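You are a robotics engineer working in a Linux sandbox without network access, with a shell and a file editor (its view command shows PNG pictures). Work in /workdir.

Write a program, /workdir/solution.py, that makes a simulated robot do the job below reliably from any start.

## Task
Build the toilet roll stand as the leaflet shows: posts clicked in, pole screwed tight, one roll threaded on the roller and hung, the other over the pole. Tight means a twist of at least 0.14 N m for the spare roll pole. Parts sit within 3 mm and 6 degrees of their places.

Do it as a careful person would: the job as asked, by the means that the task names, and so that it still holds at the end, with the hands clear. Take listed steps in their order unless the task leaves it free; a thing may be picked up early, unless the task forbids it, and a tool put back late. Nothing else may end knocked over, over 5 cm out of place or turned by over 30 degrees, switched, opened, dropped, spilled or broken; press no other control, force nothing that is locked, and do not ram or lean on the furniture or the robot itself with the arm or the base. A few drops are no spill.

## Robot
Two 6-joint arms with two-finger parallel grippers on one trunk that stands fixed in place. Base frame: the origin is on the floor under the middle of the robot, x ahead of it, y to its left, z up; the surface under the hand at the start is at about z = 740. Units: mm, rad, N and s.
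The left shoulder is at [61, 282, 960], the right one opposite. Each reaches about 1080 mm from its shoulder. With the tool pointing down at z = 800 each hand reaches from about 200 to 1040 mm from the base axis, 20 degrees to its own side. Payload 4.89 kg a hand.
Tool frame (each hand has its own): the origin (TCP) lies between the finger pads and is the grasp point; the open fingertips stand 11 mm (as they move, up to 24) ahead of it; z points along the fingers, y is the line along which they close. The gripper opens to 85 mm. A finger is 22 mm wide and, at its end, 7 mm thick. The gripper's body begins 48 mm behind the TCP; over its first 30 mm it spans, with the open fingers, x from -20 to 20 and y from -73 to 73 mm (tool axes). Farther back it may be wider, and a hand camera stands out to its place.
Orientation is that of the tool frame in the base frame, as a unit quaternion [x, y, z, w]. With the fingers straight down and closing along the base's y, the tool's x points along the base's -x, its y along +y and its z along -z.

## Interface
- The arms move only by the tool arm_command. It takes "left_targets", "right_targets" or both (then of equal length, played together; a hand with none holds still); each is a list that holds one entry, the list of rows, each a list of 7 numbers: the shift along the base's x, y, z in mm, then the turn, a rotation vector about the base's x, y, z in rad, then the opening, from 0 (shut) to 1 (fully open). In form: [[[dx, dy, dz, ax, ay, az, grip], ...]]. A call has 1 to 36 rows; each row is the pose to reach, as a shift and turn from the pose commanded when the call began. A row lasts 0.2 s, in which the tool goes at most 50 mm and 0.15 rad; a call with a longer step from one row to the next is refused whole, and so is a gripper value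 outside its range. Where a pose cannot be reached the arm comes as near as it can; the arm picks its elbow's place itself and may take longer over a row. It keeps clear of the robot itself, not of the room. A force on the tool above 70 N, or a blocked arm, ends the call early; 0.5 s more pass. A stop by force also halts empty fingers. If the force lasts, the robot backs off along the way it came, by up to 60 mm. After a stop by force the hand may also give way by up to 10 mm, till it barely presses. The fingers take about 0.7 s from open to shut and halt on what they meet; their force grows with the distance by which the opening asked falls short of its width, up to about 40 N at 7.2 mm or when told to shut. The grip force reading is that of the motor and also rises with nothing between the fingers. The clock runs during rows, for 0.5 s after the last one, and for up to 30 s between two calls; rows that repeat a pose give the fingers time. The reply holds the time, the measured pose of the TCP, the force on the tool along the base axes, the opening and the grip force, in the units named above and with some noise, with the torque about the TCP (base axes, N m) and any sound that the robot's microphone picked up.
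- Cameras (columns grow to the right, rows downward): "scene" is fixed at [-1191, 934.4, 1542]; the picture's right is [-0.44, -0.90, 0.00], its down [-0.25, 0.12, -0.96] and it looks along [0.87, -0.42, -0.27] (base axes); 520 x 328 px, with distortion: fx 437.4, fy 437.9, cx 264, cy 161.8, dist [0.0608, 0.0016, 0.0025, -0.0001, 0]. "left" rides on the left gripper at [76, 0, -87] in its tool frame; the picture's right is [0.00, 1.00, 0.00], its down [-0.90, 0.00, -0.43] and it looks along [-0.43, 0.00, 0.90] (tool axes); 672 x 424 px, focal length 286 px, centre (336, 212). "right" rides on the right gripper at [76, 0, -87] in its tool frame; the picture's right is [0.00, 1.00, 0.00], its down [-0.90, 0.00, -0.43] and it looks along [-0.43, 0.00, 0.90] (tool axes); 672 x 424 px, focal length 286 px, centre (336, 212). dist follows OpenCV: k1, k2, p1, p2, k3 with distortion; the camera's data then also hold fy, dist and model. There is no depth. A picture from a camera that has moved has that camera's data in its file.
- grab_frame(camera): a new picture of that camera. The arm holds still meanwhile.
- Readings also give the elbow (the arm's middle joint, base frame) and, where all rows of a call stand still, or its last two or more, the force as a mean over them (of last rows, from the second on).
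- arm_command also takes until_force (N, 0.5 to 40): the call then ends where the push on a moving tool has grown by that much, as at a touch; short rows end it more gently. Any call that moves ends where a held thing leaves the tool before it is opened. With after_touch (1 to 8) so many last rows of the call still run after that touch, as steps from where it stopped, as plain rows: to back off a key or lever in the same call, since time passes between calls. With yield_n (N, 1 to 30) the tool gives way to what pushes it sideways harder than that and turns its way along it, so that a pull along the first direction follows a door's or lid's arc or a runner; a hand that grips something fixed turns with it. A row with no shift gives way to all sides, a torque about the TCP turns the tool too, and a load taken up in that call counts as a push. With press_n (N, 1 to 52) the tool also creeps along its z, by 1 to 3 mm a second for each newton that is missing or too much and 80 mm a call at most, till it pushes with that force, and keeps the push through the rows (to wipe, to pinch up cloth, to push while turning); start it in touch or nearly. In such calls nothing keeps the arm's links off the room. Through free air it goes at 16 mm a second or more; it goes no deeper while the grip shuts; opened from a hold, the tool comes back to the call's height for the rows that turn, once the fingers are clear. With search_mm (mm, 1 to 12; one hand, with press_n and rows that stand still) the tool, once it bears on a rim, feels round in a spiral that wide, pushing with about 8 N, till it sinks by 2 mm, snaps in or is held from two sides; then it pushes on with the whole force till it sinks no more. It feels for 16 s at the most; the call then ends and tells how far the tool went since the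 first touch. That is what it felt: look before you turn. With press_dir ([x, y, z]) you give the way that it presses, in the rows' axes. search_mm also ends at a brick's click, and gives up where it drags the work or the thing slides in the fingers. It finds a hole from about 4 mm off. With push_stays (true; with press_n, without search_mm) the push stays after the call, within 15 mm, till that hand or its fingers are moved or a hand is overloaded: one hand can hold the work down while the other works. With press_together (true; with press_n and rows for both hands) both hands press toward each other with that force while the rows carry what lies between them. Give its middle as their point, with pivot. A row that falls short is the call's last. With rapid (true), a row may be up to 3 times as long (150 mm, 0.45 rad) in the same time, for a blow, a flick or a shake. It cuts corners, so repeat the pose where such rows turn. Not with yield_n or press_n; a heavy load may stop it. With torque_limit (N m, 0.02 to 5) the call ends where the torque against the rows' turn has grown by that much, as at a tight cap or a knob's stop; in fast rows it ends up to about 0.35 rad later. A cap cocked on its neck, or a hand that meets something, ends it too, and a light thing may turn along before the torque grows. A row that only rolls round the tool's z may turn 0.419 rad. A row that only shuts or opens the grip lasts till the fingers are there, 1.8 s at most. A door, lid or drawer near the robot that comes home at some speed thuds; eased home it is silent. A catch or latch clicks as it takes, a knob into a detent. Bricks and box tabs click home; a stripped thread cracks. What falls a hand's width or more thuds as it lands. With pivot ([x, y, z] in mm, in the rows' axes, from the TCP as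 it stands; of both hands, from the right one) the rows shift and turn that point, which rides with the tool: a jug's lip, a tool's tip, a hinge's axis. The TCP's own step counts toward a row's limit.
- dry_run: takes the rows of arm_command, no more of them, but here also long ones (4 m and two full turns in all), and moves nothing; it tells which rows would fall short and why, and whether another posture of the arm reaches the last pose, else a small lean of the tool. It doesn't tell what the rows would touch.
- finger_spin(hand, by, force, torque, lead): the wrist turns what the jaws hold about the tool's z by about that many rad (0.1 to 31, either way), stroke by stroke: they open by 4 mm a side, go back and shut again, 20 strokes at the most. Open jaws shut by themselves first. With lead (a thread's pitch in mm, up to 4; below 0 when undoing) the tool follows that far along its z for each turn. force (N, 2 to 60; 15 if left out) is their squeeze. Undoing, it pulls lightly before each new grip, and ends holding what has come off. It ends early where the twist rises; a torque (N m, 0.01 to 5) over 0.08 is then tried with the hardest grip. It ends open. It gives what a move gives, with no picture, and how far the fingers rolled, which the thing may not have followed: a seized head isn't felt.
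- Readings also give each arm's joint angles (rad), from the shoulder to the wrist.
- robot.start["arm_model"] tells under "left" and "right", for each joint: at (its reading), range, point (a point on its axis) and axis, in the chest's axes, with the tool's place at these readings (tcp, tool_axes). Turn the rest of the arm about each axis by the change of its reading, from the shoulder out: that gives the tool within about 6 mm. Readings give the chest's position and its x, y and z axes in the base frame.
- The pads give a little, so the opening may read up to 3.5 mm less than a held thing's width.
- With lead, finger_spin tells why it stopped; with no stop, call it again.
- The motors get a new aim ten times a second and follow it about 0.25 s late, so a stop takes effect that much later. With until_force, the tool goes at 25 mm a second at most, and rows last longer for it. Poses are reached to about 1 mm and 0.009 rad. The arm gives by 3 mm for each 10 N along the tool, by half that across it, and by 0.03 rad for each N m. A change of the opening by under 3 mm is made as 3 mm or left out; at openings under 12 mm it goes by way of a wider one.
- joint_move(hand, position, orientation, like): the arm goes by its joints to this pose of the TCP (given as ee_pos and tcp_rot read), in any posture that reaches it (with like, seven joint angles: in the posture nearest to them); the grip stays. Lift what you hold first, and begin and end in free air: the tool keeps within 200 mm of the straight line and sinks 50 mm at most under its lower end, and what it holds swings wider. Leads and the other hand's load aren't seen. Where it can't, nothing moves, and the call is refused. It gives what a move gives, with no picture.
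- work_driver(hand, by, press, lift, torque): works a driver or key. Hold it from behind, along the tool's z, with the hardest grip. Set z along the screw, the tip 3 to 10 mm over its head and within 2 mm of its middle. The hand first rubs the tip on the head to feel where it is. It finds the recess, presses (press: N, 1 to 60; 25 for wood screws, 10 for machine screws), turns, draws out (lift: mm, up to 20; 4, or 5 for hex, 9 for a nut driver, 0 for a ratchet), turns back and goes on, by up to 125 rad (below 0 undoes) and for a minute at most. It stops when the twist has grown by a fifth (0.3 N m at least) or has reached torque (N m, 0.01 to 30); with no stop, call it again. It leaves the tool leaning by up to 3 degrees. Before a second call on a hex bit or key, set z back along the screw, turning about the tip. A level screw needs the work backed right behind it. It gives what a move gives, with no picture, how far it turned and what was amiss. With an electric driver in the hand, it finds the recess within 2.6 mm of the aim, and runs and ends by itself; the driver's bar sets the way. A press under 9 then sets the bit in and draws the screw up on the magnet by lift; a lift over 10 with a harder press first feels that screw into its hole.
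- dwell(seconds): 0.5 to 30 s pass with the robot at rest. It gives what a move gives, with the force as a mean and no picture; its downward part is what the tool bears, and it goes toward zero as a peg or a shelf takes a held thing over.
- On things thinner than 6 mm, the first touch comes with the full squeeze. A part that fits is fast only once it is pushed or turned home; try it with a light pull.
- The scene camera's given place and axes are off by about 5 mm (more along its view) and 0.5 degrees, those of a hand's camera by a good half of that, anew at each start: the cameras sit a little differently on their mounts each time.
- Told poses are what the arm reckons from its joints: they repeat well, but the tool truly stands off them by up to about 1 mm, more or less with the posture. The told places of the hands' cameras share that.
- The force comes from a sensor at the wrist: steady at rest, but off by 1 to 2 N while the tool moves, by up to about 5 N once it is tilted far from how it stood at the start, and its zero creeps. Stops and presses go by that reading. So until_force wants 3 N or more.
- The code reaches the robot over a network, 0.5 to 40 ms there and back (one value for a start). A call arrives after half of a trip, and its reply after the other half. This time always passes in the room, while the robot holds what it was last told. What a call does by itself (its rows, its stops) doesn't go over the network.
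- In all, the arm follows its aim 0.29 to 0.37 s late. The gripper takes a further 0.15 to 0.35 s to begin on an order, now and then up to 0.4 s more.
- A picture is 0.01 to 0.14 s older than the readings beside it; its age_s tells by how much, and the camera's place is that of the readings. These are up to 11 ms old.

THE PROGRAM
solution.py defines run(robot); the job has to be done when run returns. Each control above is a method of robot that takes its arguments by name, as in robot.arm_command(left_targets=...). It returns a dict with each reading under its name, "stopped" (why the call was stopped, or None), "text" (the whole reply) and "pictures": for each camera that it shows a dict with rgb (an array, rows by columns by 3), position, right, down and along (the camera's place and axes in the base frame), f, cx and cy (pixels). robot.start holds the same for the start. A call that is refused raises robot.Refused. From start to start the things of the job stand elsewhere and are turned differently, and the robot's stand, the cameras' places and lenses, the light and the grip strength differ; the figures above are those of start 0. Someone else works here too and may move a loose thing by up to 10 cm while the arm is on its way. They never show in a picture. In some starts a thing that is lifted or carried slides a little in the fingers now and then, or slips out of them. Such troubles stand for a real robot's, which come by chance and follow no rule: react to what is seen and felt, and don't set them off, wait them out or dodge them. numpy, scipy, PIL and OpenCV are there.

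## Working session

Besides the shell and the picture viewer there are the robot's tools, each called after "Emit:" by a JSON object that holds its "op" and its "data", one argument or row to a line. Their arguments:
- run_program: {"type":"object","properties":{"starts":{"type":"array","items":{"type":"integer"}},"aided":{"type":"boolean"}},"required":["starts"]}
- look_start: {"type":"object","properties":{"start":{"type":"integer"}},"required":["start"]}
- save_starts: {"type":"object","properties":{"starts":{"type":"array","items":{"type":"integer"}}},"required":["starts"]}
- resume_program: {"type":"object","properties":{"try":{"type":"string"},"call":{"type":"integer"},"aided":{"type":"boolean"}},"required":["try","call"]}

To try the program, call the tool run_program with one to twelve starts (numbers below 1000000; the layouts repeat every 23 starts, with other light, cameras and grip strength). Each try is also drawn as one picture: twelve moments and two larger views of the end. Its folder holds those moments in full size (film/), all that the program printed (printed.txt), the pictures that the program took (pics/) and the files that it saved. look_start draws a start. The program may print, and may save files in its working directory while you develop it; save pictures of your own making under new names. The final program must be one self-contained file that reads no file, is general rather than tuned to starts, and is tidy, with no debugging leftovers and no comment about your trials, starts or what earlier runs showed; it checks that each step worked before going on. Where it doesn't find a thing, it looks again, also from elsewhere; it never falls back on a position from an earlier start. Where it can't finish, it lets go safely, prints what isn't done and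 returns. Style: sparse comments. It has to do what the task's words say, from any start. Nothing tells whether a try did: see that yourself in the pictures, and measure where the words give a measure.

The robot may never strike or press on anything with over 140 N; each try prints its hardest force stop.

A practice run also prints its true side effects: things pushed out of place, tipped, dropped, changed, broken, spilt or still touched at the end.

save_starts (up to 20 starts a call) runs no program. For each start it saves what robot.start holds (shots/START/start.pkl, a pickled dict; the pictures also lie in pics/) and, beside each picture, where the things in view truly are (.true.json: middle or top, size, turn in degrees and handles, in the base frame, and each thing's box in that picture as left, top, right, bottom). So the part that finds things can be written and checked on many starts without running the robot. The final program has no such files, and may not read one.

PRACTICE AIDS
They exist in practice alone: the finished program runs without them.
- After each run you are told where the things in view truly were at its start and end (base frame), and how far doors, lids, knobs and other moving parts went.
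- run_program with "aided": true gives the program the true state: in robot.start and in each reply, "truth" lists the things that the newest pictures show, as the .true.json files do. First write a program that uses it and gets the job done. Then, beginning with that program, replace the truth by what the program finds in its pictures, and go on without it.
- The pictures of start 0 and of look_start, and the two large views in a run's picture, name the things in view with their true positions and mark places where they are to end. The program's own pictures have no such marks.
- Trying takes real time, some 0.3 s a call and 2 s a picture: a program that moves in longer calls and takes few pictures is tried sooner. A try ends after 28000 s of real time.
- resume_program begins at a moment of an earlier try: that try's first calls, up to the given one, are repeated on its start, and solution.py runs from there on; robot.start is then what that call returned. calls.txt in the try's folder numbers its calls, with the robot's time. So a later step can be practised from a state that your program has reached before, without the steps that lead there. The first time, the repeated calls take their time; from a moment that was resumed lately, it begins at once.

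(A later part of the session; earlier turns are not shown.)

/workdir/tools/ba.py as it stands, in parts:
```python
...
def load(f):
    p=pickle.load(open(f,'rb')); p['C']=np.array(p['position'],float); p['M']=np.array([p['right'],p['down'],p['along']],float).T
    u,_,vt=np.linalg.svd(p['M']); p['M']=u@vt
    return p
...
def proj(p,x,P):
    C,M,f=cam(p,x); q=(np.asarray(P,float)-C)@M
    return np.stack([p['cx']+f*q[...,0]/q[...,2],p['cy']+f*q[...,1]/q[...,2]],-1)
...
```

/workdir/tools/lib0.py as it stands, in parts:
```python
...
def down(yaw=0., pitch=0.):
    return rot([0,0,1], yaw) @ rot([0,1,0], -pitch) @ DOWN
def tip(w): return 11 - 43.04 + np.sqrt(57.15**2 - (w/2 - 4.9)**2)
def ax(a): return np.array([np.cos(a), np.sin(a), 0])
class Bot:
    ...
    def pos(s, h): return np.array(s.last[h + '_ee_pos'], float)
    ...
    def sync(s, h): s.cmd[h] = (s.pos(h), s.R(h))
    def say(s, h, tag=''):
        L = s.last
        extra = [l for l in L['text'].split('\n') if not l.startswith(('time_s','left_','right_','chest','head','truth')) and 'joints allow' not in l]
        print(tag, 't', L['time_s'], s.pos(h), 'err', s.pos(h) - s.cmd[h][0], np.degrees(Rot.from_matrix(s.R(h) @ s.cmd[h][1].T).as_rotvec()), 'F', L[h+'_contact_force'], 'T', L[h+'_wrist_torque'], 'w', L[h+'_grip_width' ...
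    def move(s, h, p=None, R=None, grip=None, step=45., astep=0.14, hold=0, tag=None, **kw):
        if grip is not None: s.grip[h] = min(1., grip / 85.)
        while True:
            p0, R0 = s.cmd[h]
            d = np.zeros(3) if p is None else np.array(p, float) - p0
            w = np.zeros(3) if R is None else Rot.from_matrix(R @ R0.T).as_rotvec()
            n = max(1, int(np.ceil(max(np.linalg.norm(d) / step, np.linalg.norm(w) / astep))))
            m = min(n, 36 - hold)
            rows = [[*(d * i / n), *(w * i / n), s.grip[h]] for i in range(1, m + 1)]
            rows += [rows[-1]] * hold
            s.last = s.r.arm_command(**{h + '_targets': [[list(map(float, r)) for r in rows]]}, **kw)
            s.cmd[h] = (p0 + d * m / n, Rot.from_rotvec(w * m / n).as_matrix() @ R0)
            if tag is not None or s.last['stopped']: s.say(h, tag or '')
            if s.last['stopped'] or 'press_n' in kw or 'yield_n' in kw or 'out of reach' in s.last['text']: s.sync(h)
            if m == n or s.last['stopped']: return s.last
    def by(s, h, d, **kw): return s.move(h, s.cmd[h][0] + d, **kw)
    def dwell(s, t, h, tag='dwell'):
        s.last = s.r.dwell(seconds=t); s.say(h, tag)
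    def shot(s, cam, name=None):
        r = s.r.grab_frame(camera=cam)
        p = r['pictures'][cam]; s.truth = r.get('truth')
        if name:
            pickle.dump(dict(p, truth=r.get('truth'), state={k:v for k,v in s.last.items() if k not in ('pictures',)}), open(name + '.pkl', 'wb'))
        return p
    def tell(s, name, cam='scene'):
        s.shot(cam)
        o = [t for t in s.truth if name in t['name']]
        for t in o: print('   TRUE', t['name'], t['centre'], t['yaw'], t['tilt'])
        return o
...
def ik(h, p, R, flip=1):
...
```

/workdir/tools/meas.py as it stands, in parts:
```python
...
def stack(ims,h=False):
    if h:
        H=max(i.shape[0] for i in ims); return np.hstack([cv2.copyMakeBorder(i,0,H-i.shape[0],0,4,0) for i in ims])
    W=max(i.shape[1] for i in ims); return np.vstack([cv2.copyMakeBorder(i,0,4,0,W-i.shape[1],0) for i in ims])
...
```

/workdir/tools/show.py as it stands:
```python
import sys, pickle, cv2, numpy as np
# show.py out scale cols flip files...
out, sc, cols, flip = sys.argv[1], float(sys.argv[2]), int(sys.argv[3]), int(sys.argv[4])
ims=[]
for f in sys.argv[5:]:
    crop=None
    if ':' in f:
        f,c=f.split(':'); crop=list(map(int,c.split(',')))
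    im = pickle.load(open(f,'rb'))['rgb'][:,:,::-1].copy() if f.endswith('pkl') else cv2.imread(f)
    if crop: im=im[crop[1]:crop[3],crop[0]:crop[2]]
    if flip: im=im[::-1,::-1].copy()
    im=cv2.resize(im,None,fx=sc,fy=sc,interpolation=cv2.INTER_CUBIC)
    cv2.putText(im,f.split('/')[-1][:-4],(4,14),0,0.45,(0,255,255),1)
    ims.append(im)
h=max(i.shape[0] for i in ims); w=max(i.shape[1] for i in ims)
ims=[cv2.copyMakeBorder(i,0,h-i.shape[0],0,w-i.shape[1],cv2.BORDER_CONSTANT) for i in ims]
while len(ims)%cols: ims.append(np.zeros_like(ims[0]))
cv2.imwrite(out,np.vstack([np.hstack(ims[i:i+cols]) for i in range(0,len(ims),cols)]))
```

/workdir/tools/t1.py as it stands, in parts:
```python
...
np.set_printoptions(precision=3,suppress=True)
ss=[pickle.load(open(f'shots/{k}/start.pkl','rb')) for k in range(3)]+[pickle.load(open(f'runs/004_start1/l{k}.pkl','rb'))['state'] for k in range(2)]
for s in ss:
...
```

View /workdir/v/a.png

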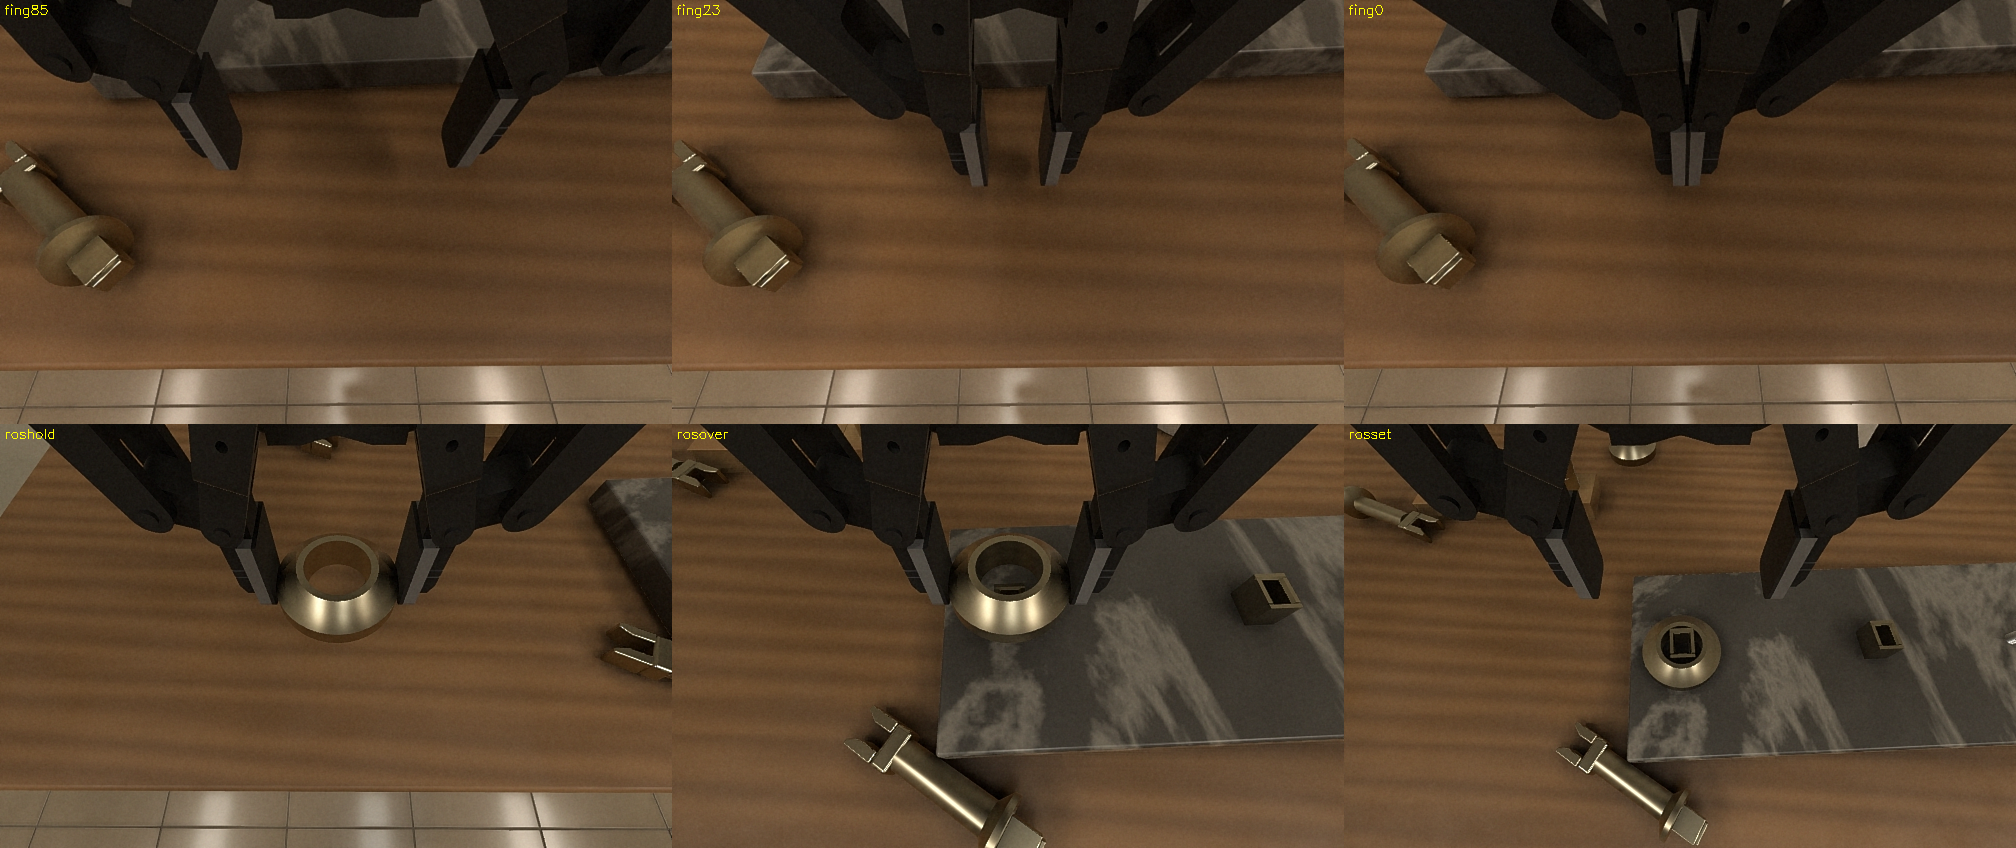

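```bash
cd /workdir
cat tools/lib0.py > solution.py; cat >> solution.py <<'E'

def frame(z, x):
    z = z / np.linalg.norm(z); x = x - z * (x @ z); x /= np.linalg.norm(x)
    return np.c_[x, np.cross(z, x), z]
def run(robot):
    b = Bot(robot); h = 'left'
    base = b.tell('base')[0]; bu = ax(np.radians(base['yaw'])); bc = np.array(base['centre'])
    t = [t for t in b.tell('cradle') if t['centre'][0] < 700][0]
    c = np.array(t['centre']); uh = ax(np.radians(t['yaw'])); a6 = np.radians(6)
    u = uh * np.cos(a6) - Z * np.sin(a6); w = Z * np.cos(a6) + uh * np.sin(a6)
    P = np.c_[w, np.cross(u, w), u]
    al = np.radians(45)
    z = -(u * np.cos(al) + w * np.sin(al))
    R = frame(z, w)
    p = c + 3 * u - 7.5 * w + 11 * R[:, 0] - 24.5 * z
    print(p, ik(h, p, R))
    b.move(h, p + [0, 0, 90], R, grip=40)
    b.shot(h, 'pre')
    b.move(h, p, hold=1, tag='at')
    b.move(h, grip=0, tag='shut')
    b.shot(h, 'shut')
    G, g = P.T @ b.R(h), P.T @ (b.pos(h) - c)
    b.by(h, [0, 0, 130], tag='lift'); b.dwell(2, h); b.shot(h, 'held'); b.tell('cradle')
    Q = np.c_[-bu, np.cross(Z, -bu), Z]
    sock = np.r_[bc[:2], 778]
    p = sock + Z * (51 + 10) + Q @ g
    print(p, ik(h, p, Q @ G))
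    b.move(h, p + Z * 50, Q @ G, tag='turned')
    b.move(h, p, hold=2, tag='over'); b.tell('cradle'); b.shot(h, 'over'); print('want', sock + Z * 61)
    b.move(h, p - Z * 30, step=1.5, until_force=5, tag='down'); b.tell('cradle'); b.shot(h, 'touch')
    b.move(h, hold=5, press_n=20, search_mm=4, press_dir=[0, 0, -1], tag='search'); b.tell('cradle'); b.shot(h, 'in')
    b.move(h, hold=10, press_n=45, press_dir=[0, 0, -1], tag='press'); b.tell('cradle'); b.shot(h, 'in2')
    b.by(h, Z * 4, step=1, until_force=6, tag='pull'); b.tell('cradle')
    b.move(h, grip=40, tag='open')
    b.by(h, -b.R(h)[:, 2] * 60); b.tell('cradle'); b.shot(h, 'done')
    b.by(h, Z * 100)
    b.move(h, [800, 100, 1000], down())
    b.move(h, [880, 60, 960], grip=50, tag='over pole')
    b.move(h, [880, 60, 880], hold=1, tag='at pole')
    b.move(h, grip=0, tag='shut'); b.shot(h, 'pole')
    b.by(h, Z * 30, step=5, tag='lift'); b.dwell(2, h); b.tell('pole'); b.shot(h, 'pole2')
E
```

```text
(no output)
```

Emit:
{"op": "resume_program", "data": {
  "try": "runs/006_start9",
  "call": 50,
  "aided": true
}}

```text
start 9: the program ran to its end; ended at 140 s after 40 calls; force stops 0; side effects: stand pole is still touched; picture: runs/007_start9/film.png
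truly, at the start (base frame, mm): stand base middle [783.0, -187.0, 759.0], turned -87.0 degrees; post rosette middle [968.0, 5.0, 748.0], turned -30.0 degrees; post rosette middle [655.0, 183.0, 748.0], turned 91.0 degrees; stand roller middle [741.0, -535.0, 751.0], turned 71.0 degrees; fresh toilet roll middle [945.0, -237.0, 791.0], turned -76.0 degrees; fresh toilet roll middle [876.0, -524.0, 791.0], turned 156.0 degrees; cradle post middle [854.0, 233.0, 751.0], turned -110.0 degrees; cradle post middle [631.0, -24.0, 751.0], turned 54.0 degrees; spare roll pole middle [880.0, 60.0, 837.0], turned -90.0 degrees
truly, at the end (base frame, mm): stand base middle [711.0, -190.0, 759.0], turned -87.0 degrees; post rosette middle [968.0, 5.0, 748.0], turned -30.0 degrees; post rosette middle [704.0, -52.0, 768.0], turned 91.0 degrees; stand roller middle [741.0, -535.0, 751.0], turned 71.0 degrees; fresh toilet roll middle [945.0, -237.0, 791.0], turned -76.0 degrees; fresh toilet roll middle [876.0, -524.0, 791.0], turned 156.0 degrees; cradle post middle [854.0, 233.0, 751.0], turned -110.0 degrees; cradle post middle [623.0, -20.0, 751.0], turned 59.0 degrees; spare roll pole middle [879.0, 58.0, 858.0], turned -90.0 degrees; leaflet middle [1141.0, -295.0, 873.0], turned -95.0 degrees
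 cradle post [854.0, 233.0, 751.0] -110.0 96
   TRUE cradle post [623.0, -20.0, 751.0] 59.0 96
[ 702.37 -156.83  853.24] [ 0.39  0.91  0.    1.28  2.55  0.88 -1.03]
turned t 92.2 [ 702.8 -156.7  903.3] err [0.43 0.13 0.06] [ 0.13  0.31 -0.12] F [-0.1, 0.4, 0.1] T [-0.07, -0.02, -0.01] w 0.0 30.5 
over t 93.7 [ 703.2 -156.6  853.5] err [0.83 0.23 0.26] [0.13 0.37 0.03] F [0.8, -0.1, -0.4] T [-0.07, 0.07, -0.09] w 0.0 30.8 
   TRUE cradle post [854.0, 233.0, 751.0] -110.0 96
   TRUE cradle post [623.0, -20.0, 751.0] 59.0 96
want [ 711. -190.  839.]
down t 98.5 [ 702.8 -156.6  823.2] err [ 0.43  0.23 -0.04] [0.13 0.37 0.03] F [-0.4, 0.0, -0.3] T [-0.05, -0.06, 0.03] w 0.0 30.6 
   TRUE cradle post [854.0, 233.0, 751.0] -110.0 96
   TRUE cradle post [623.0, -20.0, 751.0] 59.0 96
search t 118.0 [ 703.1 -155.7  784.3] err [  0.73   1.13 -38.94] [-0.3  -0.1   0.39] F [1.8, 4.0, 7.4] T [-0.06, -0.03, -0.03] w 0.0 30.6 ['the left tool went since the first touch: [0.1, 0.7, -3.1]']
   TRUE cradle post [854.0, 233.0, 751.0] -110.0 96
   TRUE cradle post [623.0, -20.0, 751.0] 59.0 96
press t 121.0 [ 703.1 -155.2  784.1] err [ 0.   0.5 -0.2] [-1.38 -0.23 -0.09] F [-7.6, 7.2, 44.3] T [-0.26, 0.3, 0.03] w 0.0 33.0 
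   TRUE cradle post [854.0, 233.0, 751.0] -110.0 96
   TRUE cradle post [623.0, -20.0, 751.0] 59.0 96
pull t 122.5 [ 703.1 -155.3  784.1] err [ 0.  -0.1 -4. ] [ 0.33 -0.03 -0.07] F [-6.1, 6.4, 37.0] T [-0.22, 0.22, 0.05] w 0.0 33.0 
   TRUE cradle post [854.0, 233.0, 751.0] -110.0 96
   TRUE cradle post [623.0, -20.0, 751.0] 59.0 96
open t 124.9 [ 703.8 -155.   784.2] err [ 0.7  0.2 -3.9] [ 0.07  0.08 -0.03] F [0.5, -0.4, 0.1] T [0.0, 0.04, -0.06] w 40.0 0.1 
   TRUE cradle post [854.0, 233.0, 751.0] -110.0 96
   TRUE cradle post [623.0, -20.0, 751.0] 59.0 96
over pole t 132.1 [877.   58.9 934.3] err [ -3.   -1.1 -25.7] [-0.23  1.15  0.34] F [0.2, -0.2, -0.8] T [0.05, 0.03, 0.0] w 50.0 0.1 
at pole t 133.3 [879.3  58.4 865.2] err [ -0.7  -1.6 -14.8] [-0.23  0.8   0.46] F [-0.9, 0.0, 14.4] T [0.05, -0.07, 0.0] w 50.0 0.0 
shut t 135.4 [879.   59.1 865.4] err [ -1.   -0.9 -14.6] [-0.11  0.69  0.34] F [0.2, 1.4, 14.4] T [0.21, 0.05, 0.01] w 27.3 41.1 
lift t 137.4 [878.3  57.8 886.1] err [ -1.7  -2.2 -23.9] [-0.23  1.26  0.34] F [0.0, -0.4, -2.1] T [0.06, 0.0, -0.02] w 27.3 41.6 
dwell t 139.9 [878.3  57.8 886.1] err [ -1.7  -2.2 -23.9] [-0.23  1.26  0.34] F [0.5, -0.9, -2.6] T [0.13, 0.07, -0.02] w 27.3 41.3 
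   TRUE spare roll pole [879.0, 58.0, 858.0] -90.0 1
```

```bash
cd /workdir; head -12 runs/007_start9/printed.txt | cut -c1-260; d=runs/007_start9; cat $d/calls.txt | head -5; tail -5 $d/calls.txt; python3 tools/show.py v/a.png 0.8 3 1 $d/pre.pkl $d/shut.pkl $d/pole.pkl
```

```text
   TRUE stand base [711.0, -190.0, 759.0] -87.0 0
   TRUE cradle post [854.0, 233.0, 751.0] -110.0 96
   TRUE cradle post [623.0, -20.0, 751.0] 59.0 96
[630.37  -7.73 767.19] [0.19 0.89 0.   1.44 1.93 0.75 1.05]
at t 82.0 [633.5 -10.1 780.6] err [ 3.13 -2.37 13.41] [-2.01 -1.07  0.03] F [-3.4, -4.8, 36.1] T [-1.03, -0.37, -0.05] w 41.6 3.6 
shut t 83.6 [638.   -8.4 782.9] err [ 7.63 -0.67 15.71] [-2.11 -1.01  0.49] F [11.7, -4.0, 38.0] T [-0.76, -0.08, 0.08] w 0.0 30.3 
lift t 84.9 [630.4  -7.8 897.6] err [ 0.03 -0.07  0.41] [-0.05  0.04 -0.02] F [0.3, 0.3, -0.5] T [-0.11, 0.01, -0.07] w 0.0 30.7 
dwell t 87.5 [630.5  -7.8 897.5] err [ 0.13 -0.07  0.31] [-0.24  0.17 -0.02] F [0.6, 0.6, -0.5] T [-0.13, 0.04, -0.09] w 0.0 30.8 
   TRUE cradle post [854.0, 233.0, 751.0] -110.0 96
   TRUE cradle post [623.0, -20.0, 751.0] 59.0 96
[ 702.37 -156.83  853.24] [ 0.39  0.91  0.    1.28  2.55  0.88 -1.03]
turned t 92.2 [ 702.8 -156.7  903.3] err [0.43 0.13 0.06] [ 0.13  0.31 -0.12] F [-0.1, 0.4, 0.1] T [-0.07, -0.02, -0.01] w 0.0 30.5 
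1 2.1 s arm_command
2 3.6 s dwell
3 5.1 s dwell
4 6.8 s arm_command
5 6.8 s grab_frame
86 135.5 s grab_frame
87 137.4 s arm_command
88 139.9 s dwell
89 139.9 s grab_frame
90 140.0 s grab_frame
```

View /workdir/v/a.png

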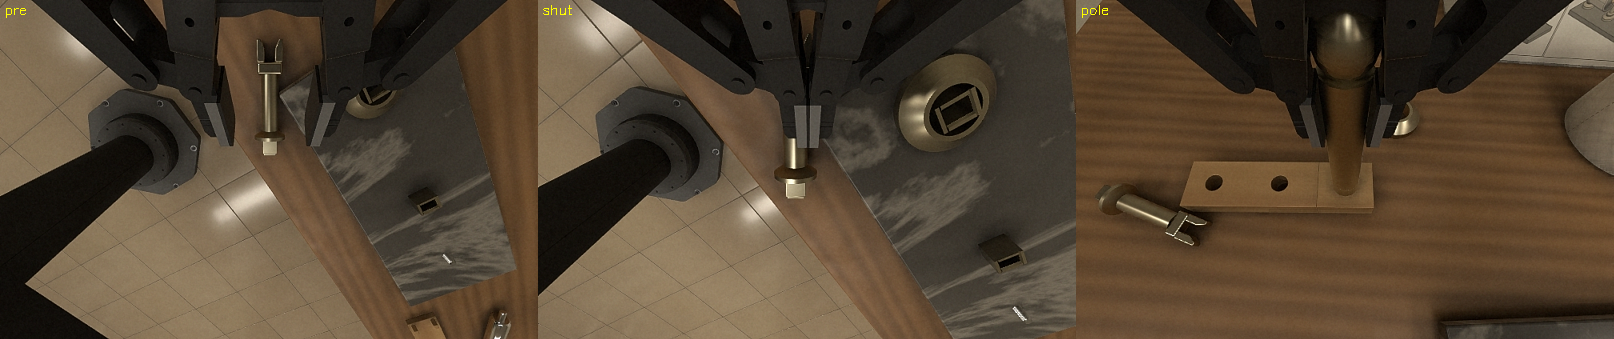

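```bash
cd /workdir; python3 - <<'E'
s=open('tools/lib0.py').read()
s=s.replace("            p0, R0 = s.cmd[h]\n","            s.sync(h); p0, R0 = s.cmd[h]\n")
s=s.replace("def by(s, h, d, **kw): return s.move(h, s.cmd[h][0] + d, **kw)","def by(s, h, d, **kw): return s.move(h, s.pos(h) + d, **kw)")
s+='''
def frame(z, x):
    z = z / np.linalg.norm(z); x = x - z * (x @ z); x /= np.linalg.norm(x)
    return np.c_[x, np.cross(z, x), z]
'''
open('tools/lib0.py','w').write(s)
E
cat tools/lib0.py > solution.py; cat >> solution.py <<'E'

def run(robot):
    b = Bot(robot); h = 'left'
    base = b.tell('base')[0]; bu = ax(np.radians(base['yaw'])); bc = np.array(base['centre'])
    b.move('right', [550, -450, 1050])
    for k, (sx, name) in enumerate(((0, 'a'), (-138, 'b'))):
        t = sorted([t for t in b.tell('cradle') if t['tilt'] > 45], key=lambda t: t['centre'][0])[0]
        c = np.array(t['centre']); uh = ax(np.radians(t['yaw'])); a6 = np.radians(6)
        u = uh * np.cos(a6) - Z * np.sin(a6); w = Z * np.cos(a6) + uh * np.sin(a6)
        P = np.c_[w, np.cross(u, w), u]
        al = np.radians(45)
        z = -(u * np.cos(al) + w * np.sin(al))
        R = frame(z, w)
        p = c + 3 * u - 7.5 * w + 11 * R[:, 0] - 24.5 * z
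        print(p, ik(h, p, R))
        b.move(h, p + [0, 0, 170], R, grip=36)
        b.move(h, p + [0, 0, 40], R)
        b.shot(h, 'pre' + name)
        b.move(h, p, R, hold=1, tag='at')
        b.move(h, grip=0, tag='shut')
        b.shot(h, 'shut' + name)
        G, g = P.T @ b.R(h), P.T @ (b.pos(h) - c)
        b.by(h, [0, 0, 170], tag='lift'); b.dwell(2, h); b.shot(h, 'held' + name); b.tell('cradle')
        Q = np.c_[-bu, np.cross(Z, -bu), Z]
        sock = np.r_[bc[:2], 778] + sx * bu
        p = sock + Z * (51 + 10) + Q @ g
        print(p, ik(h, p, Q @ G))
        b.move(h, p + Z * 100, Q @ G, tag='turned')
        b.move(h, p + Z * 10, Q @ G)
        b.move(h, p + [2 * k, 1.5 * k, 0], Q @ G, hold=2, tag='over'); b.tell('cradle'); b.shot(h, 'over' + name); print('want', sock + Z * 61)
        b.by(h, -Z * 30, step=1.5, until_force=5, tag='down'); b.tell('cradle'); b.shot(h, 'touch' + name)
        b.move(h, hold=5, press_n=20, search_mm=4, press_dir=[0, 0, -1], tag='search'); b.tell('cradle'); b.shot(h, 'in' + name)
        b.move(h, hold=10, press_n=45, press_dir=[0, 0, -1], tag='press'); b.tell('cradle'); b.shot(h, 'in2' + name)
        b.dwell(1, h)
        b.by(h, Z * 4, step=1, tag='pull'); b.tell('cradle')
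        b.move(h, grip=40, tag='open')
        b.by(h, -b.R(h)[:, 2] * 60); b.tell('cradle'); b.shot(h, 'done' + name)
        b.by(h, Z * 100)
E
```

```text
(no output)
```

Emit:
{"op": "run_program", "data": {
  "starts": [17],
  "aided": true
}}

```text
start 17: the program ran to its end; ended at 104 s after 68 calls; force stops 0; side effects: none; picture: runs/008_start17/film.png
truly, at the start (base frame, mm): stand base middle [843.0, 29.0, 759.0], turned 12.0 degrees; post rosette middle [793.0, 336.0, 748.0], turned -125.0 degrees; post rosette middle [685.0, 359.0, 748.0], turned -74.0 degrees; stand roller middle [817.0, -206.0, 751.0], turned 84.0 degrees; fresh toilet roll middle [849.0, -411.0, 791.0], turned 23.0 degrees; fresh toilet roll middle [959.0, -187.0, 791.0], turned -14.0 degrees; cradle post middle [721.0, 189.0, 751.0], turned 75.0 degrees; cradle post middle [610.0, 147.0, 751.0], turned 108.0 degrees; spare roll pole middle [880.0, 260.0, 837.0], turned -90.0 degrees
truly, at the end (base frame, mm): stand base middle [843.0, 29.0, 759.0], turned 12.0 degrees; post rosette middle [793.0, 336.0, 748.0], turned -125.0 degrees; stand roller middle [817.0, -206.0, 751.0], turned 84.0 degrees; fresh toilet roll middle [849.0, -411.0, 791.0], turned 23.0 degrees; fresh toilet roll middle [959.0, -187.0, 791.0], turned -14.0 degrees; cradle post middle [708.0, 1.0, 813.0], turned -168.0 degrees; cradle post middle [841.0, 28.0, 813.0], turned -168.0 degrees; spare roll pole middle [880.0, 260.0, 837.0], turned -90.0 degrees
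 [-2.7, -0.9, 1.7] T [0.21, -0.3, 0.35] w 35.6 0.1 
shut t 60.8 [724.4 202.8 767.2] err [ 0.   0.1 -0.2] [-0.04 -0.04  0.48] F [-2.8, -0.5, 1.9] T [0.24, -0.3, 0.35] w 16.1 44.5 
lift t 62.3 [724.5 202.7 937.4] err [ 0.1 -0.1  0.2] [0.12 0.09 0.04] F [-3.0, -0.9, 0.0] T [0.14, -0.29, 0.35] w 16.1 45.2 
dwell t 64.8 [724.6 202.6 937.2] err [ 0.2 -0.2  0. ] [ 0.15 -0.02 -0.01] F [-2.7, -0.9, 0.2] T [0.17, -0.27, 0.33] w 16.1 44.5 
   TRUE cradle post [721.0, 189.0, 922.0] 74.0 96
   TRUE cradle post [841.0, 28.0, 813.0] -168.0 0
[690.74  -3.07 851.44] [0.57 0.78 0.   1.65 3.05 2.09 0.61]
turned t 68.3 [690.3  -3.1 952.1] err [-0.44 -0.03  0.66] [-0.03 -0.15  0.11] F [0.1, 0.6, -2.1] T [-0.06, -0.1, -0.11] w 16.1 44.5 
over t 70.9 [692.5  -1.8 851.2] err [-0.24 -0.23 -0.24] [-0.05  0.11  0.11] F [0.2, 0.2, -1.8] T [-0.01, -0.07, -0.04] w 16.1 44.6 
   TRUE cradle post [709.0, 2.0, 838.0] -168.0 0
   TRUE cradle post [841.0, 28.0, 813.0] -168.0 0
want [708.02   0.31 839.  ]
down t 75.5 [692.4  -2.  827.1] err [-0.1 -0.2  5.9] [-0.22 -0.39  0.02] F [0.1, 0.2, 0.3] T [-0.02, -0.08, -0.05] w 16.1 45.1 ["stopped in row 20 (left hand): the force on the tool changed by as much as was asked; the commanded pose now lies on the row's line, as far along as the tool got"]
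   TRUE cradle post [709.0, 1.0, 814.0] -168.0 2
   TRUE cradle post [841.0, 28.0, 813.0] -168.0 0
search t 92.8 [687.4  -1.4 825.2] err [-5.   0.6 -1.9] [-0.72 -2.23  0.49] F [13.1, -5.1, 5.8] T [-0.22, -0.42, -0.18] w 16.1 44.7 ['the left tool went since the first touch: [-5.0, 0.8, -1.9]']
   TRUE cradle post [704.0, 2.0, 814.0] -168.0 5
   TRUE cradle post [841.0, 28.0, 813.0] -168.0 0
press t 95.7 [676.   -5.1 796.6] err [-11.4  -3.7 -28.6] [ 0.67 -0.66 -0.48] F [-45.7, -4.6, 40.2] T [-0.13, -0.31, -0.25] w 0.0 23.3 ['heard: snap']
   TRUE cradle post [708.0, 1.0, 813.0] -168.0 0
   TRUE cradle post [841.0, 28.0, 813.0] -168.0 0
dwell t 97.2 [676.1  -4.6 796.1] err [ 0.1  0.5 -0.5] [-0.52  0.31  0.53] F [-21.0, -5.1, 29.7] T [0.01, -0.33, -0.14] w 0.0 35.0 
pull t 98.7 [675.8  -4.7 796.3] err [-0.3 -0.1 -3.8] [-0.04  0.36 -0.  ] F [-20.6, -6.6, 22.9] T [-0.08, -0.25, -0.11] w 0.0 34.7 
   TRUE cradle post [708.0, 1.0, 813.0] -168.0 0
   TRUE cradle post [841.0, 28.0, 813.0] -168.0 0
open t 101.5 [675.5  -4.8 796.5] err [-0.3 -0.1  0.2] [0. 0. 0.] F [0.4, 0.3, -1.0] T [-0.02, -0.09, -0.06] w 40.0 0.0 
   TRUE cradle post [708.0, 1.0, 813.0] -168.0 0
   TRUE cradle post [841.0, 28.0, 813.0] -168.0 0
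```

```bash
cd /workdir; d=runs/008_start17; head -36 $d/printed.txt | grep -v "721.0" | cut -c1-260;  python3 tools/show.py v/a.png 1.3 4 1 $(for n in shuta helda overa ina in2a overb inb in2b; do echo $d/$n.pkl:186,120,486,400; done)
```

```text
   TRUE stand base [843.0, 29.0, 759.0] 12.0 0
   TRUE cradle post [610.0, 147.0, 751.0] 108.0 96
[605.58 160.62 767.19] [-0.11  0.73  0.    2.16  3.15  0.71  1.89]
at t 8.4 [605.2 160.4 767.3] err [-0.38 -0.22  0.11] [-0.05  0.06 -0.1 ] F [-2.3, -1.0, 0.6] T [0.13, -0.19, 0.34] w 36.3 0.1 
shut t 9.9 [605.2 160.5 767.2] err [ 0.   0.1 -0.1] [ 0.04 -0.03  0.12] F [-2.4, -1.0, 0.6] T [0.11, -0.21, 0.35] w 16.1 44.9 
lift t 11.4 [605.7 160.7 937.4] err [0.5 0.2 0.2] [ 0.05 -0.1   0.13] F [-2.4, -1.0, -0.5] T [0.12, -0.16, 0.31] w 16.1 44.9 
dwell t 13.9 [605.7 160.6 937.2] err [0.5 0.1 0. ] [ 0.05 -0.1   0.13] F [-2.3, -1.0, -0.5] T [0.12, -0.16, 0.31] w 16.1 44.8 
   TRUE cradle post [610.0, 147.0, 921.0] 110.0 96
[825.69  25.72 851.55] [0.44 0.94 0.   1.32 2.93 2.01 0.5 ]
turned t 18.0 [825.1  25.6 951.9] err [-0.59 -0.12  0.35] [-0.09  0.07  0.23] F [0.0, 0.2, -2.0] T [-0.02, -0.1, -0.06] w 16.1 44.8 
over t 20.5 [825.4  26.3 851.5] err [-0.29  0.58 -0.05] [-0.01 -0.03 -0.24] F [-0.1, 0.1, -1.9] T [0.01, -0.12, -0.06] w 16.1 45.3 
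   TRUE cradle post [842.0, 30.0, 839.0] -168.0 0
want [843.  29. 839.]
down t 25.3 [825.   25.3 826.6] err [-0.4 -1.   5.1] [ 0.16 -0.39  0.31] F [0.1, -0.1, -0.5] T [-0.02, -0.13, -0.07] w 16.1 44.5 ["stopped in row 20 (left hand): the force on the tool changed by as much as was asked; the commanded pose now lies on the row's li
   TRUE cradle post [842.0, 29.0, 814.0] -168.0 1
search t 42.6 [824.   27.3 825. ] err [-1.   2.  -1.6] [-0.81 -0.36 -1.86] F [-0.9, -9.4, 7.4] T [-0.31, -0.22, -0.19] w 16.1 44.5 ['the left tool went since the first touch: [-0.9, 1.9, -1.4]']
   TRUE cradle post [841.0, 30.0, 814.0] -169.0 2
press t 45.5 [825.1  25.9 808.1] err [  1.1  -1.4 -16.9] [ 0.52 -1.71  0.04] F [-2.8, -9.1, 44.4] T [0.07, -0.54, -0.28] w 16.1 45.1 ['heard: snap']
   TRUE cradle post [841.0, 28.0, 813.0] -168.0 0
dwell t 47.1 [825.1  25.9 808.1] err [0. 0. 0.] [ 0.01 -0.15  0.01] F [-2.9, -9.0, 44.1] T [0.07, -0.56, -0.28] w 16.1 44.8 
pull t 48.6 [825.2  25.9 808.1] err [ 0.1  0.  -4. ] [-0.12  0.14 -0.05] F [-2.0, -9.7, 37.6] T [0.01, -0.66, -0.3] w 16.1 44.3 
   TRUE cradle post [841.0, 28.0, 813.0] -168.0 0
open t 50.9 [825.1  25.8 808.1] err [-0.1 -0.1  0. ] [ 0.25  0.02 -0.01] F [-0.3, 0.5, -0.9] T [-0.03, -0.13, -0.1] w 39.7 0.1 
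   TRUE cradle post [841.0, 28.0, 813.0] -168.0 0
   TRUE cradle post [841.0, 28.0, 813.0] -168.0 0
[724.71 202.83 767.19] [-0.14  0.88  0.    1.45  1.88  0.77  0.98]
at t 59.3 [724.4 202.7 767.4] err [-0.31 -0.13  0.21] [ 0.01 -0.12 -0.17] F [-2.7, -0.9, 1.7] T [0.21, -0.3, 0.35] w 35.6 0.1 
```

View /workdir/v/a.png

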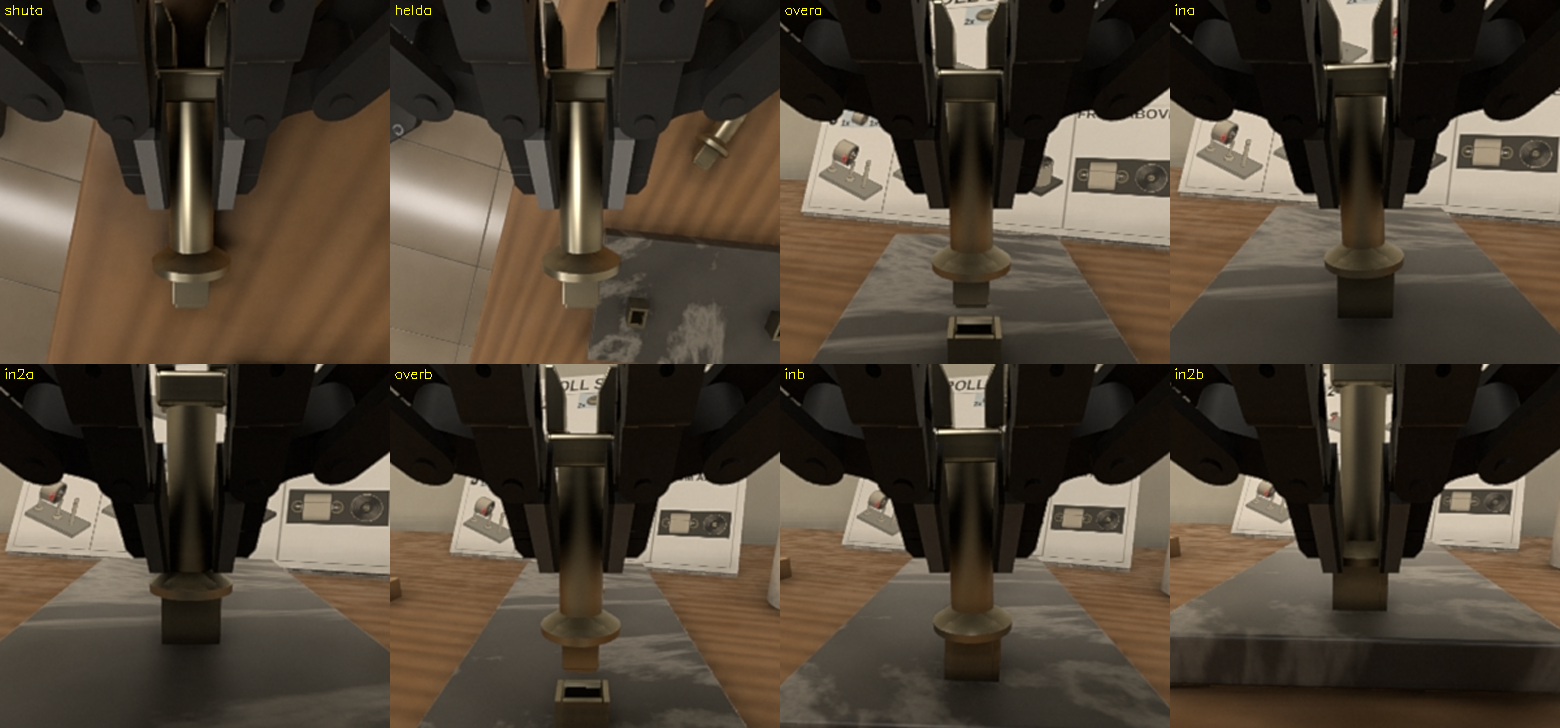

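```bash
cd /workdir
cat tools/lib0.py > solution.py; cat >> solution.py <<'E'

def run(robot):
    b = Bot(robot); h = 'left'
    b.move(h, [750, 28, 930], down(np.radians(-78)), grip=40)
    b.move(h, [841, 28, 900], down(np.radians(-78)))
    b.move(h, [841, 28, 835], hold=1, tag='at')
    b.move(h, grip=0, tag='shut')
    b.by(h, [-90, -5, 0], step=5, tag='drag')
    b.move(h, grip=40); b.by(h, Z * 120)
    base = b.tell('base')[0]; bu = ax(np.radians(base['yaw'])); bc = np.array(base['centre'])
    b.move(h, [880, 260, 960], down(), grip=50, tag='over pole')
    b.move(h, [880, 260, 907], down(), hold=1, tag='at pole')
    b.move(h, grip=0, tag='shut'); b.shot(h, 'pole')
    b.by(h, Z * 45, step=8, tag='lift'); b.dwell(2, h); b.tell('pole'); b.shot(h, 'pole2')
    s = bc + 100 * bu
    b.move(h, [s[0], s[1], 935], down(), step=20, hold=2, tag='over'); b.tell('pole'); b.shot(h, 'over')
    b.by(h, -Z * 35, step=1.5, until_force=5, tag='down'); b.tell('pole'); b.shot(h, 'touch')
    for i in range(4):
        b.last = robot.finger_spin(hand=h, by=6.28, force=30, torque=0.25, lead=1.5); b.say(h, 'spin'); b.tell('pole')
    b.shot(h, 'end')
    b.move(h, grip=50); b.by(h, Z * 60)
E
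```

```text
(no output)
```

Emit:
{"op": "resume_program", "data": {
  "try": "runs/008_start17",
  "call": 68,
  "aided": true
}}

```text
start 17: the program ran to its end; ended at 264 s after 33 calls; force stops 0; side effects: none; picture: runs/009_start17/film.png
truly, at the start (base frame, mm): stand base middle [843.0, 29.0, 759.0], turned 12.0 degrees; post rosette middle [793.0, 336.0, 748.0], turned -125.0 degrees; post rosette middle [685.0, 359.0, 748.0], turned -74.0 degrees; stand roller middle [817.0, -206.0, 751.0], turned 84.0 degrees; fresh toilet roll middle [849.0, -411.0, 791.0], turned 23.0 degrees; fresh toilet roll middle [959.0, -187.0, 791.0], turned -14.0 degrees; cradle post middle [721.0, 189.0, 751.0], turned 75.0 degrees; cradle post middle [610.0, 147.0, 751.0], turned 108.0 degrees; spare roll pole middle [880.0, 260.0, 837.0], turned -90.0 degrees
truly, at the end (base frame, mm): stand base middle [754.0, 24.0, 759.0], turned 13.0 degrees; post rosette middle [793.0, 336.0, 748.0], turned -125.0 degrees; stand roller middle [817.0, -206.0, 751.0], turned 84.0 degrees; fresh toilet roll middle [849.0, -411.0, 791.0], turned 23.0 degrees; fresh toilet roll middle [959.0, -187.0, 791.0], turned -14.0 degrees; cradle post middle [620.0, -6.0, 813.0], turned -167.0 degrees; cradle post middle [752.0, 24.0, 813.0], turned -167.0 degrees; spare roll pole middle [852.0, 46.0, 838.0], turned -88.0 degrees; leaflet middle [1176.0, 81.0, 873.0], turned -96.0 degrees
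at t 109.7 [841.   28.  834.7] err [ 0.   0.  -0.3] [0. 0. 0.] F [0.1, 0.0, 0.1] T [0.0, -0.01, 0.02] w 40.0 0.0 
shut t 110.9 [841.7  28.2 834.8] err [0.7 0.2 0.1] [ 0.02 -0.16 -0.  ] F [2.6, 0.3, 0.2] T [0.01, -0.08, 0.0] w 16.1 44.8 
drag t 115.4 [752.5  24.4 830.1] err [ 0.8  1.2 -4.7] [ 0.11 -0.23  0.16] F [8.0, 1.5, -4.6] T [0.04, -0.19, 0.02] w 16.1 44.6 
   TRUE stand base [754.0, 24.0, 759.0] 13.0 0
over pole t 121.1 [880.8 260.  959.9] err [ 0.8  0.  -0.1] [-0.34 -0.11  0.  ] F [0.1, -0.3, -0.2] T [0.04, -0.02, 0.01] w 49.6 0.0 
at pole t 122.4 [879.9 260.1 907. ] err [-0.1  0.1  0. ] [ 0.34 -0.23 -0.11] F [0.2, -0.3, 0.4] T [0.03, 0.01, 0.02] w 49.6 0.1 
shut t 123.8 [880.  260.  907.1] err [ 0.1 -0.1  0.1] [0. 0. 0.] F [0.3, -0.3, 0.6] T [0.07, 0.01, 0.02] w 26.4 44.7 
lift t 125.7 [879.6 260.  952.2] err [-0.4  0.   0.1] [0. 0. 0.] F [0.0, -0.3, -1.8] T [0.05, -0.01, -0.01] w 26.4 44.5 
dwell t 128.2 [879.7 260.  952. ] err [-0.3  0.  -0.1] [0. 0. 0.] F [0.0, -0.1, -1.8] T [0.01, -0.01, -0.01] w 26.4 44.9 
   TRUE spare roll pole [880.0, 260.0, 882.0] -90.0 0
over t 131.6 [851.1  46.2 934.9] err [-0.34 -0.3  -0.1 ] [-0.23  0.34 -0.11] F [0.3, 0.1, -1.3] T [-0.02, 0.05, 0.01] w 26.4 45.1 
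   TRUE spare roll pole [851.0, 46.0, 865.0] -90.0 1
down t 134.8 [851.4  46.4 921.5] err [ 0.3  0.2 21.6] [ 0.11 -0.   -0.  ] F [0.0, -0.1, 1.1] T [0.04, -0.01, 0.02] w 26.4 45.0 ["stopped in row 14 (left hand): the force on the tool changed by as much as was asked; the commanded pose now lies on the row's line, as far along as the tool got"]
   TRUE spare roll pole [851.0, 46.0, 851.0] -90.0 1
spin t 165.0 [851.9  46.3 920.7] err [ 0.5 -0.1 -0.8] [0.   0.   0.46] F [0.0, -0.3, -0.4] T [0.04, 0.0, 0.02] w 39.1 0.0 ['fingers rolled: 6.283', 'strokes: 4']
   TRUE spare roll pole [852.0, 46.0, 842.0] -89.0 0
spin t 196.2 [852.6  46.3 919.9] err [ 1.2 -0.1 -1.6] [-0.23  0.23  1.15] F [-0.1, -0.5, 0.2] T [0.08, -0.03, 0.02] w 39.1 0.0 ['fingers rolled: 6.283', 'strokes: 4']
   TRUE spare roll pole [852.0, 46.0, 840.0] -89.0 0
spin t 228.8 [852.2  46.5 918.6] err [ 0.8  0.1 -2.9] [-0.22  0.35  1.6 ] F [-0.3, -0.4, -0.1] T [0.05, -0.05, 0.0] w 39.1 0.0 ['fingers rolled: 6.283', 'strokes: 4']
   TRUE spare roll pole [852.0, 46.0, 839.0] -88.0 0
spin t 261.8 [851.8  46.6 917.6] err [ 0.4  0.2 -3.9] [-0.11  0.23  1.6 ] F [0.1, 0.0, -0.1] T [0.01, 0.01, -0.01] w 39.1 0.1 ['fingers rolled: 6.283', 'strokes: 4']
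   TRUE spare roll pole [852.0, 46.0, 838.0] -88.0 0
```

```bash
cd /workdir
cat > tools/t2.py <<'E'
import sys; sys.path.insert(0,'tools')
from ba import *
def fix(p):
    p['C']=np.array(p['position'],float); p['M']=np.array([p['right'],p['down'],p['along']],float).T; return p
out=[]
for k in (17,0,14,19,3,6):
    s=pickle.load(open(f'shots/{k}/start.pkl','rb'))
    X,Y=np.meshgrid(np.arange(1350,450,-2.),np.arange(700,-1000,-2.),indexing='ij')
    P=np.stack([X,Y,X*0+740],-1); im=np.zeros(X.shape+(3,),np.uint8); best=np.full(X.shape,1e9)
    for c in ('left','right'):
        p=fix(s['pictures'][c]); uv=proj(p,np.zeros(6),P).astype(np.float32)
        o=cv2.remap(p['rgb'],uv[...,0],uv[...,1],cv2.INTER_LINEAR)
        d=np.linalg.norm(P-p['C'],axis=-1)+1e4*(o.max(-1)<40)
        m=d<best; im[m]=o[m]; best[m]=d[m]
    im=im[:,:,::-1].copy()
    for y in range(600,-1000,-200): cv2.putText(im,f'|{y}',((700-y)//2,440),0,0.4,(0,255,255),1)
    for x in range(600,1300,100): cv2.putText(im,f'_{x}',(0,(1350-x)//2),0,0.4,(0,255,255),1)
    cv2.putText(im,str(k),(60,20),0,0.7,(0,255,255),2); out.append(im)
cv2.imwrite('v/a.png',np.vstack([np.hstack(out[i:i+2]) for i in (0,2,4)]))
E
python3 tools/t2.py
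```

```text
(no output)
```

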